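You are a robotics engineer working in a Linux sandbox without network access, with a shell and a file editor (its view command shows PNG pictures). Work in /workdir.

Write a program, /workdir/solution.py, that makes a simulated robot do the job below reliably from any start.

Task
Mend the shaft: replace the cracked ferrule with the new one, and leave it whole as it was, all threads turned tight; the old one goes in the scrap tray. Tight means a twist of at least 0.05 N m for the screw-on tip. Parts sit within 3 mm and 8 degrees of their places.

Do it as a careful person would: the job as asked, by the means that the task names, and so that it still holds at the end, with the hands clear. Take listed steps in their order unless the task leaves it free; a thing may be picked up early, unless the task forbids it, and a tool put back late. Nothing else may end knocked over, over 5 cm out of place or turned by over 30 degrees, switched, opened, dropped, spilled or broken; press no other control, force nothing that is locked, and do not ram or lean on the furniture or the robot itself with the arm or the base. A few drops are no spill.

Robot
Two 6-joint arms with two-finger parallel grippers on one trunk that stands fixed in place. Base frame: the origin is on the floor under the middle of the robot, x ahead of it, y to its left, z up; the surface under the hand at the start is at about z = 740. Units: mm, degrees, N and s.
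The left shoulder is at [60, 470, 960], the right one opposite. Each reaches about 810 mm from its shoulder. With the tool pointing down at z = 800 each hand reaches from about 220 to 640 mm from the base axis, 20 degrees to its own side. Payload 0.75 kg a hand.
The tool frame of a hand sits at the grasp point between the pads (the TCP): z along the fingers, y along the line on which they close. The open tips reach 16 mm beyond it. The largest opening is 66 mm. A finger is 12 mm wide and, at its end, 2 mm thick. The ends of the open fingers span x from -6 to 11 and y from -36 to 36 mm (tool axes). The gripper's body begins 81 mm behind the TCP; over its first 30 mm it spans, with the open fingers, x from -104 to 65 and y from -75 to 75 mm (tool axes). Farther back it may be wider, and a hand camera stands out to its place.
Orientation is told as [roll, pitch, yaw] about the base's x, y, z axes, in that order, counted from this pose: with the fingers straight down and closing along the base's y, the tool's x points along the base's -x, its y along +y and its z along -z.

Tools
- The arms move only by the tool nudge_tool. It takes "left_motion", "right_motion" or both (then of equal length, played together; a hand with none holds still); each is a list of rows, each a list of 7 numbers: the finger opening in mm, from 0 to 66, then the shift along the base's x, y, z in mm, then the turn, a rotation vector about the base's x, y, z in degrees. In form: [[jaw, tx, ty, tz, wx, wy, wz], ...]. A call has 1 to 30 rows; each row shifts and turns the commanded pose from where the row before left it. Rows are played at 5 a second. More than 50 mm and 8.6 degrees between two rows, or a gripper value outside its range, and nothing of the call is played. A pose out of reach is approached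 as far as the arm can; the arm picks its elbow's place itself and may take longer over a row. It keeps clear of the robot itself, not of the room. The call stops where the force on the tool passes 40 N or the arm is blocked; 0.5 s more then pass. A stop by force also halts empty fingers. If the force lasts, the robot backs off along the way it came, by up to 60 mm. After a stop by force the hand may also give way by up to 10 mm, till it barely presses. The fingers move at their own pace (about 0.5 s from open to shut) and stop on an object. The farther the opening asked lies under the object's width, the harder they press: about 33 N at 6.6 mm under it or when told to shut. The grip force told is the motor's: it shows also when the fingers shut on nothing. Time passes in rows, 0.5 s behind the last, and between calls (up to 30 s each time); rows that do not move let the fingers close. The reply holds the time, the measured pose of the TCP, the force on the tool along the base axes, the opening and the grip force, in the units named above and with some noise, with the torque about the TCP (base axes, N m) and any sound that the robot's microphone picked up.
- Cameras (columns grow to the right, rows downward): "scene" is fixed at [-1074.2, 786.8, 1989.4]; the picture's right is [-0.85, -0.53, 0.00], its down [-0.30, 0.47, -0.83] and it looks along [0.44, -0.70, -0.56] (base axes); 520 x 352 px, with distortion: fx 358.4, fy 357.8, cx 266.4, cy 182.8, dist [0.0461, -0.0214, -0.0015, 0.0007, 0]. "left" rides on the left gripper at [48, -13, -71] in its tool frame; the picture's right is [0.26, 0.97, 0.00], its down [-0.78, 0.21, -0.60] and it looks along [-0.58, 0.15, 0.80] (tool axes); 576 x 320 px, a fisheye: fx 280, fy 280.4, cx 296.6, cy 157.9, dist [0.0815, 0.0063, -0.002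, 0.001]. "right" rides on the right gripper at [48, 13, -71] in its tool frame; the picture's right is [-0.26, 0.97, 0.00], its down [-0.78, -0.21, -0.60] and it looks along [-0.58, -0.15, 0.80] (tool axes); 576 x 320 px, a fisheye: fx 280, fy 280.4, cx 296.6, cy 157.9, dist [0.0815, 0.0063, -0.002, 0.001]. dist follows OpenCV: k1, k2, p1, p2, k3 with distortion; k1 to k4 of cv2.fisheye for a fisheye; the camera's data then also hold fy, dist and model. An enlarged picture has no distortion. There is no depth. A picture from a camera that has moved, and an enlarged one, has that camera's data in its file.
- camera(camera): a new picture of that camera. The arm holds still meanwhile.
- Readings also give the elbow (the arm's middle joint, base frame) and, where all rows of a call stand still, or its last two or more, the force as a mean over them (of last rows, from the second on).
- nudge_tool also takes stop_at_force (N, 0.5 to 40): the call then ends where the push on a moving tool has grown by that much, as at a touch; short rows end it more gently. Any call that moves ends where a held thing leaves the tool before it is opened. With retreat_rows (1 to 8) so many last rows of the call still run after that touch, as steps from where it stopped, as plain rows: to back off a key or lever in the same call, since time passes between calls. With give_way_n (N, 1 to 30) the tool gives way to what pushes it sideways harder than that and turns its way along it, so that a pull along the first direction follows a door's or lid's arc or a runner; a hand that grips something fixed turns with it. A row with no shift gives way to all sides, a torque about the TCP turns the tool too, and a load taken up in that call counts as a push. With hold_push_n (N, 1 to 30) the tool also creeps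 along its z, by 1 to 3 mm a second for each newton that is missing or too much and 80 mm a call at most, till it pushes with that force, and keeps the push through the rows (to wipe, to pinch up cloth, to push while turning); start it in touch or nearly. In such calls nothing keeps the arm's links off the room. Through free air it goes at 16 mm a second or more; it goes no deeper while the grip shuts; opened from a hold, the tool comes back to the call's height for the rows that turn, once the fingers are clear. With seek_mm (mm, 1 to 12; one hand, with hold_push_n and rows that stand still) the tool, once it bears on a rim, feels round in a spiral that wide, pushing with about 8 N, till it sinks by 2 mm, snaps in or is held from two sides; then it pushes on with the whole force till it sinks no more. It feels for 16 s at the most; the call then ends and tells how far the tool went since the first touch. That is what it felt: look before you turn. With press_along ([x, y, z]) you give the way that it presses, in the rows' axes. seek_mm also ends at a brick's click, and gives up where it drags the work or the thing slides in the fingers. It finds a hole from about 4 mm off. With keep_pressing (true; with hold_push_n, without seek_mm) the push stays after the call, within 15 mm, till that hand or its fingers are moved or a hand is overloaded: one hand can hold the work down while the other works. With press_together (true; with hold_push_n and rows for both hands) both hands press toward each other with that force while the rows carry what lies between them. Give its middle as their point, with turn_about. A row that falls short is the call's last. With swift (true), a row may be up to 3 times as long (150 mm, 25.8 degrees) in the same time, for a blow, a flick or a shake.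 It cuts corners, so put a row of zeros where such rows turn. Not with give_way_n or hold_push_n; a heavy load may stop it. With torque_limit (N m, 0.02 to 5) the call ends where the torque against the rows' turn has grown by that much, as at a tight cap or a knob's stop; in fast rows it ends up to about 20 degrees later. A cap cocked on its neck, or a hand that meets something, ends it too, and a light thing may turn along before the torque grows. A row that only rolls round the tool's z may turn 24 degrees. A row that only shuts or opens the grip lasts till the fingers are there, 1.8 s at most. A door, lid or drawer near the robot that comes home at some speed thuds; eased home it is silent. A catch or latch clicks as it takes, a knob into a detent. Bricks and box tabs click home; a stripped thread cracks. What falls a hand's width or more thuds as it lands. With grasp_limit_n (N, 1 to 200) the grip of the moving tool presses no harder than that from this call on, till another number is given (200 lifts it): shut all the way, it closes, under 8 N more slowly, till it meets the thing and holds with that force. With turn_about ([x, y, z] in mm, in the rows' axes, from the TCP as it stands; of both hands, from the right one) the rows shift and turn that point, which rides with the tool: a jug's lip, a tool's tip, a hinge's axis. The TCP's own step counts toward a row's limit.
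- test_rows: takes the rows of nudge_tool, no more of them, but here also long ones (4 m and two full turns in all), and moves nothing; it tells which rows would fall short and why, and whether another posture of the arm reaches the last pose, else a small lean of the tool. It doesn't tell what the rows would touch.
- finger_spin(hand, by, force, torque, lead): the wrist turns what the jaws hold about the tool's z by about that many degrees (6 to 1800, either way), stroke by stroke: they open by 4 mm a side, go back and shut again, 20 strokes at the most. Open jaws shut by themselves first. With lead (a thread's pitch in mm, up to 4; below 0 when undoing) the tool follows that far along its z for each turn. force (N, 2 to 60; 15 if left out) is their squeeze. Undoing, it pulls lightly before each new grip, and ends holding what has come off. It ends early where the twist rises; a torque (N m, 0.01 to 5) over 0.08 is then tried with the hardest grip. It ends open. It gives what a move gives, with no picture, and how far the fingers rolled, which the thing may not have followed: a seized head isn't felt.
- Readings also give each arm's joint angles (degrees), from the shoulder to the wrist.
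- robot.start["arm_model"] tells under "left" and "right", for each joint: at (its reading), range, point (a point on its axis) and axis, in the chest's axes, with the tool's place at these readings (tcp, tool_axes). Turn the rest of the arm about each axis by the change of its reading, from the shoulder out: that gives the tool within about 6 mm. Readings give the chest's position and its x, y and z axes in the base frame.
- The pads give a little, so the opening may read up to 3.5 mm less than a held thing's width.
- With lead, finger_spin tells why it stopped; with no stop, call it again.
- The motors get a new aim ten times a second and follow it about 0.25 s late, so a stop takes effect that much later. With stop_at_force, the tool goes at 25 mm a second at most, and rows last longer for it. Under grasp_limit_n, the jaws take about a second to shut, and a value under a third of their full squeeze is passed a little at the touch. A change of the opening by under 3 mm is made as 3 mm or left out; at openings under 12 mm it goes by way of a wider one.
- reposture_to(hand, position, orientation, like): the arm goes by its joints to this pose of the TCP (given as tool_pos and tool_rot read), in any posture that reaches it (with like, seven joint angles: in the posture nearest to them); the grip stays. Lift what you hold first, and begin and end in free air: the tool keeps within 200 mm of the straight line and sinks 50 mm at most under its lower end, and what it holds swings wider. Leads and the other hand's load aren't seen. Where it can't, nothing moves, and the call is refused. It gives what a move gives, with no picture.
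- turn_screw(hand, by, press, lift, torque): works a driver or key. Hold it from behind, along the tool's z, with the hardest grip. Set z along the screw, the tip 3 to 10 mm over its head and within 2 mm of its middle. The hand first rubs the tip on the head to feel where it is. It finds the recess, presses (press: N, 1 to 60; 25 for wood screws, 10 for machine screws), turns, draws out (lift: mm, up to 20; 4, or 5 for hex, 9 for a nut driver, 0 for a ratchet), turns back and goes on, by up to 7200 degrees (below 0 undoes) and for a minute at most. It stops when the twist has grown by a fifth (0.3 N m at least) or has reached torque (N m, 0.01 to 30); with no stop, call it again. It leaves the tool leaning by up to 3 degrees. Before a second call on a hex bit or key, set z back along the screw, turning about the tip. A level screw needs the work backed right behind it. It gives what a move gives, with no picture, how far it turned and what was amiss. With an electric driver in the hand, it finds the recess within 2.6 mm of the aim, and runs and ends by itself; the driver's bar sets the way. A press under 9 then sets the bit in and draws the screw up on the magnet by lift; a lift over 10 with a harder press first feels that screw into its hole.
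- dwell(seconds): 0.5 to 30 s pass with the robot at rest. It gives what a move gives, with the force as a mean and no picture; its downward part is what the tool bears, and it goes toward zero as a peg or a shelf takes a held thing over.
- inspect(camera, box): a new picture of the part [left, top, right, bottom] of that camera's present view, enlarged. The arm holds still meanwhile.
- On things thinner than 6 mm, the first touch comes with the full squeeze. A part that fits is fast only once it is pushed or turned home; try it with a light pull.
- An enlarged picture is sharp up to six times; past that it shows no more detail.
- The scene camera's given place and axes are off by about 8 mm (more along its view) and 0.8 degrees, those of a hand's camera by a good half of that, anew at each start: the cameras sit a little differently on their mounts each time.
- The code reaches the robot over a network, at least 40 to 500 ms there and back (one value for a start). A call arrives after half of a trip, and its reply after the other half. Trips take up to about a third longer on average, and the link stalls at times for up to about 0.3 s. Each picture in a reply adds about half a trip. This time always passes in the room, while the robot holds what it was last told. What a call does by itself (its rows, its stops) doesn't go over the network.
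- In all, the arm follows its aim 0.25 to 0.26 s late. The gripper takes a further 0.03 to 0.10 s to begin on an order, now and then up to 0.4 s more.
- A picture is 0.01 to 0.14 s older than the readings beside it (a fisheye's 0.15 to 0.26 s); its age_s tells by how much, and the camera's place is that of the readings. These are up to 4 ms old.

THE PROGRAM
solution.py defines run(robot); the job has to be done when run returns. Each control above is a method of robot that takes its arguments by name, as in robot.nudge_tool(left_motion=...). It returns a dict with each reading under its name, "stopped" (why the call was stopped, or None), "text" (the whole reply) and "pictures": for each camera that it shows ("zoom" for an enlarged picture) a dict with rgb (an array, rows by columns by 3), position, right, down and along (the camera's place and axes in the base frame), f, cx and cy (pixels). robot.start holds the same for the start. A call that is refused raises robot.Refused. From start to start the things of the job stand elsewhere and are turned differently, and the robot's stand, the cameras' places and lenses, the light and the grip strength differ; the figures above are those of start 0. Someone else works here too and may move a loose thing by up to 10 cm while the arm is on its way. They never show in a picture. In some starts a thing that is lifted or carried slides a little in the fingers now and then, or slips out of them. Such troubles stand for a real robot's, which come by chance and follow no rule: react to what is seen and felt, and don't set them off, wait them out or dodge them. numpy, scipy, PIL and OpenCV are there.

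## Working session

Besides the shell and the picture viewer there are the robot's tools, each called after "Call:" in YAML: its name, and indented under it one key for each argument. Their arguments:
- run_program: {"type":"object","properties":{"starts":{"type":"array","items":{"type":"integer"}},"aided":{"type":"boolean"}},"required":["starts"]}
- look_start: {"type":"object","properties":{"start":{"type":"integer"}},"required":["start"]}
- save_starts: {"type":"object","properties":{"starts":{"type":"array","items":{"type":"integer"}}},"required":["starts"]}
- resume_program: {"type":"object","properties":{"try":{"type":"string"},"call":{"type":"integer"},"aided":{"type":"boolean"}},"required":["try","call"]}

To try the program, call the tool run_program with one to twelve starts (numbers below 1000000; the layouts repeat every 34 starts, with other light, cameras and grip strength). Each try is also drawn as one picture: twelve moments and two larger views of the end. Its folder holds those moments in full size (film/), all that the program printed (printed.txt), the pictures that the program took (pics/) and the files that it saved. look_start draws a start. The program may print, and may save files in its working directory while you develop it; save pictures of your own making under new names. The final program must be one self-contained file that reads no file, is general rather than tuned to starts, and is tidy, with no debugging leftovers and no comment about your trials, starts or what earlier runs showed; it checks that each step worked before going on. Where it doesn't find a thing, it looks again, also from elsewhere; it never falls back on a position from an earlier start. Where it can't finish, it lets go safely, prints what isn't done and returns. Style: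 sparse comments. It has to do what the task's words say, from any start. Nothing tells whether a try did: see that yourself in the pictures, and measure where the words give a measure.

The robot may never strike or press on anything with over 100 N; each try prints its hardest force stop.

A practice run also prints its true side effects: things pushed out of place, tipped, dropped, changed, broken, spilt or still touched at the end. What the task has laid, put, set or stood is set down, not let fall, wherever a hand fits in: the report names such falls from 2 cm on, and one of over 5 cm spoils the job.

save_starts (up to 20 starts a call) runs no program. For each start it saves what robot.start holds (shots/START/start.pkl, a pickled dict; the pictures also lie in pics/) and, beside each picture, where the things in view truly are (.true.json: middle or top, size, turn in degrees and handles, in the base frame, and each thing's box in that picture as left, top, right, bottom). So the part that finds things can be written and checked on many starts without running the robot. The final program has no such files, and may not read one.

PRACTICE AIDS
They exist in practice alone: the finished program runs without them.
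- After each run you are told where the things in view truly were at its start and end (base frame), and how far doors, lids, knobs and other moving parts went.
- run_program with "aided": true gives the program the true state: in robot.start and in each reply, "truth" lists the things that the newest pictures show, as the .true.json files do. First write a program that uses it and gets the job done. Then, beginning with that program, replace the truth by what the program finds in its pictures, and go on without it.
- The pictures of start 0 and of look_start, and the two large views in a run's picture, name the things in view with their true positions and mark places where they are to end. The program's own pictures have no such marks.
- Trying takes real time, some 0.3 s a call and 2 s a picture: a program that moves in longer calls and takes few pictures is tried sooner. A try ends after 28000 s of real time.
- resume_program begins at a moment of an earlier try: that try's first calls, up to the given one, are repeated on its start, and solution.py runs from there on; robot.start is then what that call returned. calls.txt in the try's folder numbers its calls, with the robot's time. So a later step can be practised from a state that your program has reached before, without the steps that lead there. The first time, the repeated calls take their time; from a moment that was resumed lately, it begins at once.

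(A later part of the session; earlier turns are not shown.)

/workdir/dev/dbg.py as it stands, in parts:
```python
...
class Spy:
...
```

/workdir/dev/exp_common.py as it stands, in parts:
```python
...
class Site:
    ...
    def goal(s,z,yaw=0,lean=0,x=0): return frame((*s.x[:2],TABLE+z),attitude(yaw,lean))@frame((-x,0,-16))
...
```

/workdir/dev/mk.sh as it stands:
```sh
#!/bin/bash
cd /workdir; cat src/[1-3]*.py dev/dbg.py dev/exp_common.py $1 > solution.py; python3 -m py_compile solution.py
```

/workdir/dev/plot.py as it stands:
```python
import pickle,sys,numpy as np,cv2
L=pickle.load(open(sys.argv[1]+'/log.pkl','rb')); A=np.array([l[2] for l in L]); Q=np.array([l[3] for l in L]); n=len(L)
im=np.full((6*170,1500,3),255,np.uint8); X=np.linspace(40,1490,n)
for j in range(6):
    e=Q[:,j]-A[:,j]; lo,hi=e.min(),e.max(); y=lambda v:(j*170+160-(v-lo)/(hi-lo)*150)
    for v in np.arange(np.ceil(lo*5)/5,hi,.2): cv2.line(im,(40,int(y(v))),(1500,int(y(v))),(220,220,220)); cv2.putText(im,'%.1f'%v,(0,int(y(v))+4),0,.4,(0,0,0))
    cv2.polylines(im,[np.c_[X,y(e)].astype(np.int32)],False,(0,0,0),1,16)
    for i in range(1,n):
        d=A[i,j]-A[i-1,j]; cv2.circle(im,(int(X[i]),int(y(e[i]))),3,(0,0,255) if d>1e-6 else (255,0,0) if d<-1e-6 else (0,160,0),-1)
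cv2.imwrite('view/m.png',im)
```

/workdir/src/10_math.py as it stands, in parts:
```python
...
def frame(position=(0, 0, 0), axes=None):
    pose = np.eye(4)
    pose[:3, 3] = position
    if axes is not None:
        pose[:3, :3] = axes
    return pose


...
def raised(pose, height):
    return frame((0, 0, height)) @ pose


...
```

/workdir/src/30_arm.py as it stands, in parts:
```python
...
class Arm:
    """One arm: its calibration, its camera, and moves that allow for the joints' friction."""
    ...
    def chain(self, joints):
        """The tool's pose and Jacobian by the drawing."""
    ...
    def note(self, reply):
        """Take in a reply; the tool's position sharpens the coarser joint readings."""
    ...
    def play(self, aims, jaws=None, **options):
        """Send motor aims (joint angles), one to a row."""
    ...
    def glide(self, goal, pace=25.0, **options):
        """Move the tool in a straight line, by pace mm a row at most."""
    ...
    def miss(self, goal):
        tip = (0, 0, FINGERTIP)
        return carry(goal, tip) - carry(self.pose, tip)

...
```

Call:
run_program:
  starts: [6]
  aided: true

```text
start 6: the program ran to its end; ended at 125 s after 104 calls; force stops 0; side effects: none; picture: runs/009_start6/film.png
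truly, at the start (base frame, mm): new ferrule middle [374.0, 100.0, 750.0], turned 44.0 degrees; screw-on tip middle [428.0, 105.0, 854.0], turned -90.0 degrees; cracked ferrule middle [428.0, 105.0, 830.0], turned -90.0 degrees; scrap top [343.0, -21.0, 744.0], turned -83.0 degrees; tip parts board middle [354.0, 242.0, 747.0], turned -90.0 degrees; scrap tray middle [343.0, -21.0, 752.0], turned -83.0 degrees; ferrule leaflet middle [687.0, 118.0, 873.0], turned -106.0 degrees; green tip tin middle [388.0, 500.0, 749.0], turned -90.0 degrees
truly, at the end (base frame, mm): new ferrule middle [374.0, 100.0, 750.0], turned 44.0 degrees; screw-on tip middle [428.0, 105.0, 854.0], turned -90.0 degrees; cracked ferrule middle [428.0, 105.0, 830.0], turned -90.0 degrees; scrap top [343.0, -21.0, 744.0], turned -83.0 degrees; scrap tray middle [343.0, -21.0, 752.0], turned -83.0 degrees; tip parts board middle [354.0, 242.0, 747.0], turned -90.0 degrees; ferrule leaflet middle [687.0, 118.0, 873.0], turned -106.0 degrees; green tip tin middle [388.0, 500.0, 749.0], turned -90.0 degrees
```

```bash
cd /workdir; D=$(ls -d runs/*|tail -1); python3 dev/plot.py $D
```

```text
(no output)
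```

View /workdir/view/m.png

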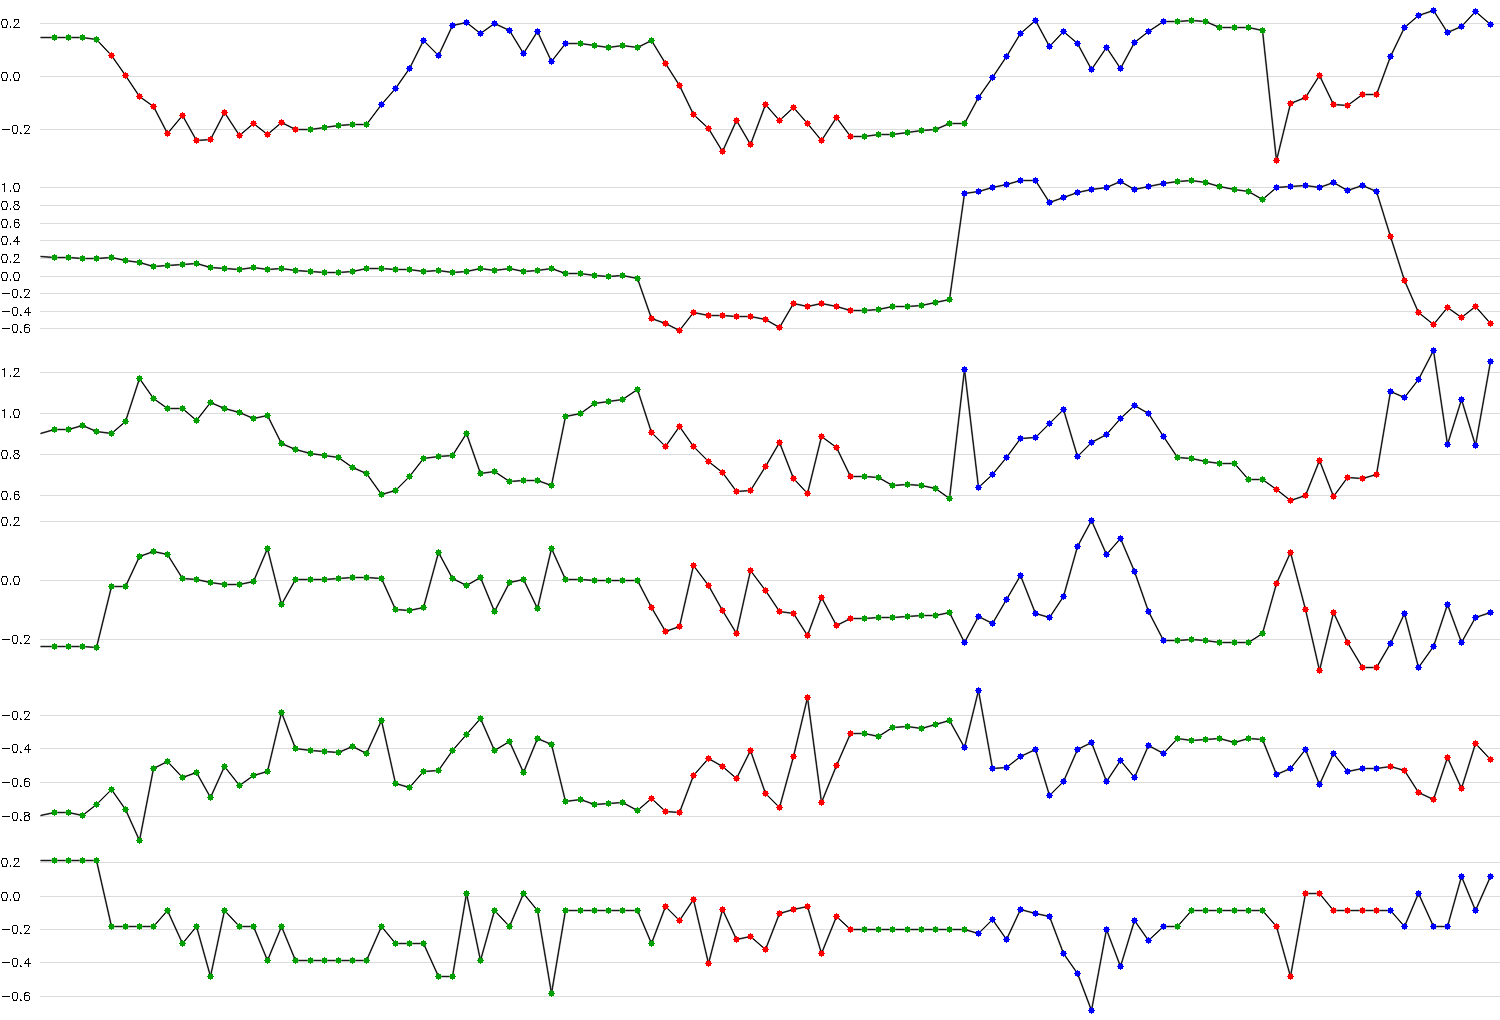

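```bash
cd /workdir; cat > dev/exp2.py <<'E'
def run(robot):
    robot=Spy(robot); a=Arm(robot,'left'); site=Site([428,105]); L=[]
    a.friction=np.array([.15,.72,.2,.03,.03,.08]); a.sag=np.array([0,.25,.85,-.08,-.5,0])
    a.glide(site.goal(140),40,rest=2)
    a.play([a.joints-a.sag])
    for name,row,n in [('t.02',[.02,0,0,0,0,0],1),('t.2',[.2,0,0,0,0,0],1),('t.6',[.6,0,0,0,0,0],1),('t1.5',[1.06,1.06,0,0,0,0],1),('t.1x12',[.07,.07,0,0,0,0],12),('r.05',[0,0,0,0,0,.05],1),('r.3',[0,0,0,0,0,.3],1),('r2',[0,0,0,0,0,2],1)]:
        Q=[];P=[]
        for i in range(14):
            r=robot.nudge_tool(left_motion=[[66]+[v*(-1)**i for v in row]]*n); a.note(r); Q.append(a.joints); P.append(r['left_tool_pos'])
        Q=np.array(Q);P=np.array(P)
        print(name,(Q[2:]-Q[:-2]).std(0)/1.41,(P[2:]-P[:-2]).std(0)/1.41,Q[:,4]-Q[0,4])
E
dev/mk.sh dev/exp2.py
```

```text
(no output)
```

Call:
run_program:
  starts: [6]
  aided: true

```text
start 6: the program ran to its end; ended at 127 s after 114 calls; force stops 0; side effects: none; picture: runs/010_start6/film.png
truly, at the start (base frame, mm): new ferrule middle [374.0, 100.0, 750.0], turned 44.0 degrees; screw-on tip middle [428.0, 105.0, 854.0], turned -90.0 degrees; cracked ferrule middle [428.0, 105.0, 830.0], turned -90.0 degrees; scrap top [343.0, -21.0, 744.0], turned -83.0 degrees; tip parts board middle [354.0, 242.0, 747.0], turned -90.0 degrees; scrap tray middle [343.0, -21.0, 752.0], turned -83.0 degrees; ferrule leaflet middle [687.0, 118.0, 873.0], turned -106.0 degrees; green tip tin middle [388.0, 500.0, 749.0], turned -90.0 degrees
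truly, at the end (base frame, mm): new ferrule middle [374.0, 100.0, 750.0], turned 44.0 degrees; screw-on tip middle [428.0, 105.0, 854.0], turned -90.0 degrees; cracked ferrule middle [428.0, 105.0, 830.0], turned -90.0 degrees; scrap top [343.0, -21.0, 744.0], turned -83.0 degrees; scrap tray middle [343.0, -21.0, 752.0], turned -83.0 degrees; tip parts board middle [354.0, 242.0, 747.0], turned -90.0 degrees; ferrule leaflet middle [687.0, 118.0, 873.0], turned -106.0 degrees; green tip tin middle [388.0, 500.0, 749.0], turned -90.0 degrees
t.02 [0.01 0.01 0.02 0.   0.02 0.  ] [0.03 0.07 0.03] [ 0.    0.    0.   -0.   -0.   -0.01 -0.01 -0.   -0.   -0.07 -0.06 -0.06 -0.08 -0.08]
t.2 [0.01 0.01 0.02 0.   0.02 0.  ] [0.04 0.1  0.04] [ 0.    0.   -0.01  0.01  0.03  0.04  0.03 -0.01  0.04  0.05  0.08  0.08  0.07  0.07]
t.6 [0. 0. 0. 0. 0. 0.] [0.03 0.04 0.03] [0.   0.01 0.01 0.02 0.02 0.03 0.03 0.03 0.03 0.03 0.03 0.03 0.03 0.03]
t1.5 [0.01 0.01 0.01 0.03 0.01 0.  ] [0.06 0.03 0.05] [ 0.    0.    0.   -0.01 -0.01  0.   -0.01  0.   -0.02 -0.01 -0.02  0.01  0.01  0.01]
t.1x12 [0.   0.01 0.03 0.   0.02 0.  ] [0.08 0.07 0.07] [ 0.   -0.01 -0.02 -0.02  0.02 -0.    0.06  0.05  0.09  0.06  0.06  0.06  0.07  0.09]
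r.05 [0. 0. 0. 0. 0. 0.] [0.03 0.03 0.  ] [ 0.    0.    0.   -0.01 -0.01 -0.01  0.    0.    0.    0.    0.   -0.01 -0.01  0.  ]
r.3 [0.   0.   0.   0.02 0.   0.  ] [0.05 0.08 0.04] [ 0.   -0.02 -0.02 -0.02 -0.02 -0.02 -0.02 -0.03 -0.03 -0.03 -0.02 -0.03 -0.03 -0.03]
r2 [0.01 0.01 0.05 0.1  0.1  0.15] [0.27 0.26 0.25] [ 0.   -0.43 -0.1  -0.12 -0.13 -0.15 -0.22 -0.22 -0.23  0.06  0.06  0.08  0.04  0.08]
```

```bash
cd /workdir; cat > dev/exp2.py <<'E'
def run(robot):
    robot=Spy(robot); a=Arm(robot,'left'); site=Site([428,55]); L=[]
    a.friction=np.array([.15,.72,.2,.03,.03,.08]); a.sag=np.array([0,.25,.85,-.08,-.5,0])
    rng=np.random.default_rng(1); f=lambda m:'(%4.1f %4.1f %4.1f)'%tuple(m)
    a.glide(site.goal(140,-48,15),40,rest=2)
    for mode in range(3):
      for i in range(5):
        g=frame(rng.normal(size=3)*4)@site.goal(140,-48,15)
        a.glide(g,6,rest=1); out=[f(a.miss(g))]
        for k in range(5):
            if mode==0: a.glide(g,6,rest=1)
            elif mode==1:
                J=a.chain(a.joints)[1][:3,2:5]; d=np.zeros(6); d[2:5]=np.linalg.solve(J,a.miss(g)); aim=a.aim+d
                if k==0: aim[:2]=(a.joints-a.sag)[:2]
                a.play([aim,aim])
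            else:
                J=a.chain(a.joints)[1]; d=np.linalg.solve(J,np.r_[a.miss(g),0,0,0]); a.play([a.aim+d]*2)
            out.append(f(a.miss(g)))
        print(mode,*out)
      print(a.sag)
    for pace in(.5,2):
        a.glide(site.goal(150,-48,15),10); g=site.goal(146,-48,15); a.glide(g,2); out=[]
        for k in range(8):
            g=raised(g,-2.5); a.glide(g,pace); out.append(f(a.miss(g)))
        print(pace,*out)
E
dev/mk.sh dev/exp2.py
```

```text
(no output)
```

Call:
run_program:
  starts: [5]
  aided: true

```text
start 5: the program ran to its end; ended at 161 s after 111 calls; force stops 0; side effects: none; picture: runs/011_start5/film.png
truly, at the start (base frame, mm): new ferrule middle [367.0, 18.0, 750.0], turned 20.0 degrees; brass collar middle [428.0, 55.0, 844.0], turned -90.0 degrees; screw-on tip middle [428.0, 55.0, 854.0], turned -90.0 degrees; cracked ferrule middle [428.0, 55.0, 830.0], turned -90.0 degrees; scrap top [322.0, -84.0, 744.0], turned -64.0 degrees; scrap tray middle [322.0, -84.0, 752.0], turned -64.0 degrees; tip parts board middle [303.0, 197.0, 747.0], turned -104.0 degrees; ferrule leaflet middle [673.0, 125.0, 873.0], turned -74.0 degrees; green tip tin middle [388.0, 450.0, 749.0], turned -90.0 degrees
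truly, at the end (base frame, mm): new ferrule middle [367.0, 18.0, 750.0], turned 20.0 degrees; brass collar middle [428.0, 55.0, 844.0], turned -90.0 degrees; screw-on tip middle [428.0, 55.0, 854.0], turned -90.0 degrees; cracked ferrule middle [428.0, 55.0, 830.0], turned -90.0 degrees; scrap top [322.0, -84.0, 744.0], turned -64.0 degrees; scrap tray middle [322.0, -84.0, 752.0], turned -64.0 degrees; tip parts board middle [303.0, 197.0, 747.0], turned -104.0 degrees; ferrule leaflet middle [673.0, 125.0, 873.0], turned -74.0 degrees; green tip tin middle [388.0, 450.0, 749.0], turned -90.0 degrees
0 ( 0.1  0.2 -0.9) ( 0.6  1.6 -1.3) ( 0.6  1.7 -1.5) ( 0.8  1.7 -1.9) (-0.3  0.5 -1.8) (-1.2 -0.2 -1.7)
0 (-0.7 -0.2  2.5) (-0.6  0.9  2.2) (-0.5  0.4  0.8) (-0.2  0.1  0.7) (-0.7 -0.4  0.2) ( 0.3  0.3 -0.1)
0 (-0.7 -1.2  0.1) ( 0.7  0.2  0.2) (-0.3  0.4  0.2) (-0.6  0.1  0.3) ( 1.0  0.1  0.8) ( 1.1 -0.4  0.8)
0 ( 0.8  0.3  0.4) (-0.4 -0.2  0.2) ( 0.7  1.0  0.1) (-0.2  0.3 -0.6) ( 0.4 -1.0  0.2) ( 0.6  1.1 -0.0)
0 ( 0.3  0.5  0.3) (-1.2 -0.4 -0.1) ( 0.5  0.8  0.5) (-0.1  0.2  0.3) (-0.7 -0.1  0.3) (-0.4  0.0  0.4)
[-0.25  0.61  0.06  1.04  0.06 -1.03]
1 ( 0.4 -1.9  0.5) (-0.2 -0.6 -0.1) (-0.4 -0.4 -0.3) ( 0.7  0.9 -0.8) (-1.3  1.1 -1.4) (-1.4  0.8 -1.5)
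1 ( 2.0 -0.4  2.7) ( 0.4 -1.5  1.6) (-0.2 -0.9  0.0) (-0.3 -0.7 -0.3) (-0.7  1.6 -1.5) (-0.8  1.7 -0.5)
1 (-2.2  0.5  1.0) ( 1.4 -1.5  1.9) ( 1.2 -1.1  0.6) ( 0.9 -0.6 -0.2) (-0.7  1.7 -0.8) (-0.1 -0.0 -0.3)
1 ( 1.0  0.0 -1.9) (-1.2  2.7 -2.3) (-1.2  1.6 -1.7) ( 0.2 -0.8  0.0) ( 0.4 -0.8  0.2) (-0.1 -0.9  0.0)
1 ( 0.5  0.5  0.8) ( 0.2  0.6 -0.8) ( 0.0  0.7 -1.1) ( 0.0  0.7 -1.2) (-1.1 -0.4  0.3) (-0.0 -0.2  1.0)
[-0.21  0.51  0.27  0.99  0.04 -0.81]
2 (-0.9 -1.5 -0.6) (-0.9 -1.5  1.0) (-0.9  0.1 -0.4) (-0.4  0.6 -0.4) (-0.2  0.9 -0.2) ( 0.0  0.8  0.1)
2 (-1.2  1.5  0.8) ( 0.8 -0.6  1.6) ( 0.9 -0.8  1.3) ( 0.1 -0.5 -1.8) ( 0.0 -0.4 -2.2) (-0.6  0.2 -2.6)
2 ( 1.2 -0.2 -0.8) ( 1.4 -0.5  1.3) ( 1.4 -0.4  2.9) (-1.1  1.0 -0.6) (-1.1  1.0 -0.3) ( 1.0 -1.3  4.1)
2 (-1.0 -1.0  2.6) (-1.2 -0.9  0.7) ( 1.3  0.1  0.5) ( 1.3  0.1  0.1) ( 0.3  0.2 -2.1) (-0.3  0.0 -2.5)
2 ( 0.0 -0.5 -0.4) (-0.2 -0.3 -0.6) (-0.2 -0.3 -0.8) (-0.6  0.1 -1.1) (-0.3 -0.2 -0.3) (-0.2 -0.2 -0.4)
[-0.24  0.66  0.12  0.83  0.15 -0.52]
0.5 ( 0.5 -1.0  1.5) (-0.2  0.7 -1.4) (-0.1  0.2 -1.8) ( 1.6  1.2 -0.3) (-1.5 -1.2 -0.8) ( 1.1  2.1 -1.7) ( 0.8 -0.4 -0.1) ( 2.3  0.1 -0.2)
2 ( 0.4 -0.1 -0.8) ( 0.9 -0.2 -2.0) ( 0.2  0.4 -3.0) (-0.1  0.7 -2.7) ( 0.4  0.3 -2.1) ( 0.2  0.4 -1.1) (-0.3  1.0 -1.9) ( 0.1  0.5 -1.1)
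```

```bash
cd /workdir; D=$(ls -d runs/*|tail -1); head -4 $D/printed.txt
```

```text
0 ( 0.1  0.2 -0.9) ( 0.6  1.6 -1.3) ( 0.6  1.7 -1.5) ( 0.8  1.7 -1.9) (-0.3  0.5 -1.8) (-1.2 -0.2 -1.7)
0 (-0.7 -0.2  2.5) (-0.6  0.9  2.2) (-0.5  0.4  0.8) (-0.2  0.1  0.7) (-0.7 -0.4  0.2) ( 0.3  0.3 -0.1)
0 (-0.7 -1.2  0.1) ( 0.7  0.2  0.2) (-0.3  0.4  0.2) (-0.6  0.1  0.3) ( 1.0  0.1  0.8) ( 1.1 -0.4  0.8)
0 ( 0.8  0.3  0.4) (-0.4 -0.2  0.2) ( 0.7  1.0  0.1) (-0.2  0.3 -0.6) ( 0.4 -1.0  0.2) ( 0.6  1.1 -0.0)
```

```bash
cd /workdir && ls && cat src/10_math.py src/20_vision.py
```

```text
__pycache__
dev
pics
runs
shots
solution.py
src
start0
view
"""Replace the cracked ferrule of a cue shaft that stands in a clamp block.

All poses are 4x4 matrices in mm; angles are in degrees. The arms read some
millimetres and degrees off, so each hand is calibrated on its own fingertips
and on the clamp block, and every grip and fit is steered by its camera.
"""
import cv2
import numpy as np
from scipy.optimize import least_squares

TABLE = 740.0
RADIUS = 6.5
FINGERTIP = 16.0
UP = np.array([0.0, 0.0, 1.0])
DOWNWARD = np.diag([-1.0, 1.0, -1.0])


class Trouble(Exception):
    """A step that could not be done."""


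# ---------------------------------------------------------------- geometry

def norm(v):
    return float(np.linalg.norm(v))


def unit(v):
    return v / np.maximum(np.linalg.norm(v, axis=-1, keepdims=True), 1e-9)


def wrap(angle):
    return (angle + 180.0) % 360.0 - 180.0


def bearing(v):
    return float(np.degrees(np.arctan2(v[1], v[0])))


def turn(vector):
    return cv2.Rodrigues(np.radians(np.asarray(vector, float)))[0]


def turn_vector(matrix):
    return np.degrees(cv2.Rodrigues(np.ascontiguousarray(matrix))[0].ravel())


def frame(position=(0, 0, 0), axes=None):
    pose = np.eye(4)
    pose[:3, 3] = position
    if axes is not None:
        pose[:3, :3] = axes
    return pose


def twist(x):
    return frame(x[:3], turn(x[3:6]))


def untwist(pose):
    return np.r_[pose[:3, 3], turn_vector(pose[:3, :3])]


def inverse(pose):
    return frame(-pose[:3, :3].T @ pose[:3, 3], pose[:3, :3].T)


def carry(pose, points):
    return np.asarray(points, float) @ pose[:3, :3].T + pose[:3, 3]


def raised(pose, height):
    return frame((0, 0, height)) @ pose


def blend(a, b, share):
    swing = turn_vector(b[:3, :3] @ a[:3, :3].T)
    return frame(a[:3, 3] + share * (b[:3, 3] - a[:3, 3]), turn(share * swing) @ a[:3, :3])


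def attitude(yaw, lean):
    """Tool axes with the fingers leaning from straight down toward the bearing yaw."""
    return turn((0, 0, yaw)) @ turn((0, -lean, 0)) @ DOWNWARD


def tilt_of(pose):
    return float(np.degrees(np.arccos(np.clip(pose[2, 2], -1, 1))))


# ---------------------------------------------------------------- pictures

class Shot:
    """A hand camera's picture, with the arm's state when it was taken."""

    def __init__(self, picture, joints, gap):
        self.rgb = np.asarray(picture["rgb"])[..., :3].astype(np.float32)
        self.smooth = cv2.GaussianBlur(self.rgb, (0, 0), 1.0)
        self.focal = np.array([picture["f"], picture.get("fy", picture["f"])])
        self.centre = np.array([picture["cx"], picture["cy"]])
        self.bend = np.array(picture["dist"]) if picture.get("model") == "fisheye" else None
        self.size = np.array(self.rgb.shape[1::-1])
        self.clear = np.ones(self.rgb.shape[:2], np.uint8)
        self.joints, self.gap = joints, gap

    def _bent(self, angle):
        return angle * (1 + sum(k * angle ** (2 * i + 2) for i, k in enumerate(self.bend[:4])))

    def project(self, points):
        flat, depth = points[..., :2], points[..., 2:]
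        if self.bend is None:
            return flat / np.maximum(depth, 1.0) * self.focal + self.centre
        spread = np.maximum(np.linalg.norm(flat, axis=-1, keepdims=True), 1e-9)
        return flat / spread * self._bent(np.arctan2(spread, depth)) * self.focal + self.centre

    def ray(self, pixels):
        flat = (np.asarray(pixels, float) - self.centre) / self.focal
        if self.bend is None:
            return unit(np.concatenate([flat, np.ones_like(flat[..., :1])], -1))
        angles = np.linspace(0, 1.5, 300)
        angle = np.interp(np.linalg.norm(flat, axis=-1, keepdims=True), self._bent(angles), angles)
        return np.concatenate([unit(flat) * np.sin(angle), np.cos(angle)], -1)

    def shows(self, pixels):
        inside = ((pixels > 2) & (pixels < self.size - 3)).all(-1)
        at = np.clip(pixels, 0, self.size - 1).astype(int)
        return inside & (self.clear[at[..., 1], at[..., 0]] > 0)

    def colours(self, pixels):
        grid = np.asarray(pixels, np.float32)
        rows = grid.reshape(-1, grid.shape[-2], 2)
        found = cv2.remap(self.smooth, rows, None, cv2.INTER_LINEAR, borderMode=cv2.BORDER_REPLICATE)
        return found.reshape(*grid.shape[:-1], 3)

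    def cover(self, points, margin):
        outline = cv2.convexHull(np.clip(self.project(points), -9000, 9000).astype(np.int32))
        cv2.fillConvexPoly(self.clear, outline, 0)
        cv2.polylines(self.clear, [outline], True, 0, 2 * margin + 1)


# A model maps the eye's place in the thing's frame to its visible edges: rows of point and tangent.

def line(a, b, count):
    points = np.linspace(a, b, count + 2)[1:-1]
    return np.c_[points, np.tile(unit(np.subtract(b, a, dtype=float)), (count, 1))]


def arc(centre, radius, middle, half, count):
    angle = np.radians(middle + np.linspace(-half, half, count, endpoint=half < 180))
    cos, sin, zero = np.cos(angle), np.sin(angle), np.zeros(count)
    return np.c_[np.c_[cos, sin, zero] * radius + centre, -sin, cos, zero]


def flanks(eye, radius, low, high, count):
    spread = np.degrees(np.arccos(min(1.0, radius / max(norm(eye[:2]), 1e-6))))
    feet = arc((0, 0, 0), radius, bearing(eye), spread, 2)[:, :3]
    return np.vstack([line(foot + low * UP, foot + high * UP, count) for foot in feet])


def unhidden(edges, eye, radius, low, high):
    """The edges that an upright cylinder on the z axis does not hide."""
    start = edges[:, :3]
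    way = eye - start
    square = (way[:, :2] ** 2).sum(1)
    middle = -(start[:, :2] * way[:, :2]).sum(1) / square
    spare = middle ** 2 - ((start[:, :2] ** 2).sum(1) - radius ** 2) / square
    half = np.sqrt(np.maximum(spare, 0))
    ends = start[:, 2] + np.clip([middle - half, middle + half], 0, 1) * way[:, 2]
    hidden = (spare > 0) & (middle + half > 0) & (ends.max(0) > low) & (ends.min(0) < high)
    return edges[~hidden]


def finger_edges(gap):
    edges = []
    for side in (-1, 1):
        near = np.array([8.64, side * gap / 2, FINGERTIP])
        far = np.array([-1.2, side * (gap / 2 - 0.15), FINGERTIP - 0.5])
        outer = near + (0, side * 1.78, -0.45)
        edges += [line(near, far, 20), line(near, outer, 4),
                  line(far, far + 22 * np.array([-0.358, side * 0.1, -1]), 20),
                  line(outer, outer + 18 * np.array([0.222, side * 0.4, -1]), 20)]
    return np.vstack(edges)


def finger_hull(gap, side):
    back = np.linspace(0, 62, 12)[:, None]
    corners = [((8.7, 0, 0), (0.23, 0.02, -1)), ((8.7, 1.8, 0), (0.23, 0.42, -1)),
               ((-1.2, -0.1, 0), (-0.36, 0.1, -1)), ((-1.2, 1.8, 0), (-0.36, 0.42, -1))]
    points = np.vstack([np.add(tip, back * slope) for tip, slope in corners])
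    return (points + (0, gap / 2, FINGERTIP)) * (1, side, 1)


def block_edges(eye, height):
    """The clamp block, whose frame lies on the table under the shaft."""
    toward = bearing(eye)
    corners = np.array([[23.8, 37.05, 24.95], [23.8, -37.05, 24.95],
                        [-23.8, -37.05, 24.95], [-23.8, 37.05, 24.95]])
    flat = [arc((x, y, 26.25), 3.5, 0, 180, 18) for x in (-15, 15) for y in (-29.05, 29.05)]
    for a, b in zip(corners, np.roll(corners, 1, 0)):
        if (eye - a)[:2] @ (a + b)[:2] < 0:
            flat.append(line(a, b, 24))
    return np.vstack([unhidden(np.vstack(flat), eye, RADIUS + 0.8, 25, height),
                      arc((0, 0, 25.8), 10.95, toward, 80, 30), arc((0, 0, 28.95), 6.6, toward, 65, 14),
                      flanks(eye, 6.53, 38, 79, 16)])


def on_picture(shot, model, pose):
    edges = model(inverse(pose)[:3, 3])
    points = edges[:, :3]
    pixels = shot.project(carry(pose, points))
    along = unit(shot.project(carry(pose, points + 0.05 * edges[:, 3:])) - pixels)
    return points, pixels, along[:, ::-1] * (-1, 1)


def edge_peaks(shot, pixels, normals, reach):
    """Offsets along the normals, and the strength of the colour edge at each (0 where none)."""
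    steps = np.arange(-reach - 2, reach + 2.1, 0.5)
    across = pixels[:, None] + steps[None, :, None] * normals[:, None]
    sideways = (normals[:, ::-1] * (-1.5, 1.5))[:, None]
    before, middle, after = (shot.colours(across + k * sideways) for k in (-1, 0, 1))
    slope = np.linalg.norm(np.gradient(before + middle + after, axis=1), axis=2) / 1.5
    skew = np.linalg.norm(after - before, axis=2) / 3
    left, peak, right = slope[:, :-4], slope[:, 2:-2], slope[:, 4:]
    is_peak = (peak >= slope[:, 1:-3]) & (peak > slope[:, 3:-1]) & (peak > 1.6) & (skew[:, 2:-2] < 0.5 * peak)
    shift = np.clip(0.5 * (left - right) / np.minimum(left - 2 * peak + right, -1e-6), -0.5, 0.5)
    return steps[2:-2] + shift, np.where(is_peak, peak, 0.0)


def fit_edges(shot, model, pose, leeway, reaches=(10, 6, 3, 2), anchor=None):
    """Refine a thing's pose in the camera; gives it and the share of its edges that were found.

    leeway is how far the pose may be from anchor, along and about the thing's own axes.
    """
    anchor = pose if anchor is None else anchor
    stiffness = 1.0 / np.square(leeway)
    support = 0.0
    for reach in reaches:
        points, pixels, normals = on_picture(shot, model, pose)
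        seen = shot.shows(pixels)
        if seen.sum() < 16:
            return pose, 0.0
        points, pixels, normals = points[seen], pixels[seen], normals[seen]
        offsets, strength = edge_peaks(shot, pixels, normals, reach)
        slopes = np.stack([((shot.project(carry(pose @ twist(step), points)) - pixels) * normals).sum(1)
                           for step in 0.02 * np.eye(6)], 1) / 0.02
        drift = untwist(inverse(anchor) @ pose)
        merit = strength / (strength + 4.0)
        rows, change = np.arange(len(points)), np.zeros(6)
        for width in np.geomspace(reach, max(0.7, reach / 4), 6):
            misses = offsets - (slopes @ change)[:, None]
            weights = merit / (1 + (misses / width) ** 2) ** 2
            best = weights.argmax(1)
            weighted = slopes.T * weights[rows, best] / max(1.0, width)
            change = np.linalg.solve(weighted @ slopes + np.diag(stiffness),
                                     weighted @ offsets[rows, best] - stiffness * drift)
        pose = pose @ twist(change)
        support = float(((abs(offsets - (slopes @ change)[:, None]) < 1.2) & (strength > 0)).any(1).mean())
    return pose, support


def search_edges(shot, model, poses, reach, keep=1, shrink=3):
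    """Slide each guessed pose over the picture by up to reach pixels; gives the best few, moved there."""
    small = cv2.resize(shot.rgb, None, fx=1 / shrink, fy=1 / shrink, interpolation=cv2.INTER_AREA)
    down, right = np.gradient(cv2.GaussianBlur(small, (0, 0), 0.7), axis=(0, 1))
    field = ((right + 1j * down) ** 2).sum(2)
    field *= cv2.resize(shot.clear, small.shape[1::-1], interpolation=cv2.INTER_NEAREST) / (abs(field) + 40)
    span = int(reach / shrink) + 1
    side = 2 * span + 1
    field = np.pad(field, side).astype(np.complex64)
    found = []
    for pose in poses:
        _, pixels, normals = on_picture(shot, model, pose)
        corners = np.round((pixels + 0.5) / shrink - 0.5).astype(int) + side - span
        total = np.zeros((side, side), np.float32)
        for (u, v), normal in zip(corners, ((normals @ (1, -1j)) ** 2).astype(np.complex64)):
            if 0 <= u <= field.shape[1] - side and 0 <= v <= field.shape[0] - side:
                total += (field[v:v + side, u:u + side] * normal).real
        for _ in range(keep):
            v, u = np.unravel_index(total.argmax(), total.shape)
            middle = pixels.mean(0)
            old, new = shot.ray(middle), shot.ray(middle + shrink * (np.array([u, v]) - span))
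            found.append((total[v, u] / len(pixels), frame(axes=turn(np.degrees(np.cross(old, new)))) @ pose))
            total[max(v - 3, 0):v + 4, max(u - 3, 0):u + 4] = -1e9
    return [pose for _, pose in sorted(found, key=lambda item: -item[0])[:keep]]
```

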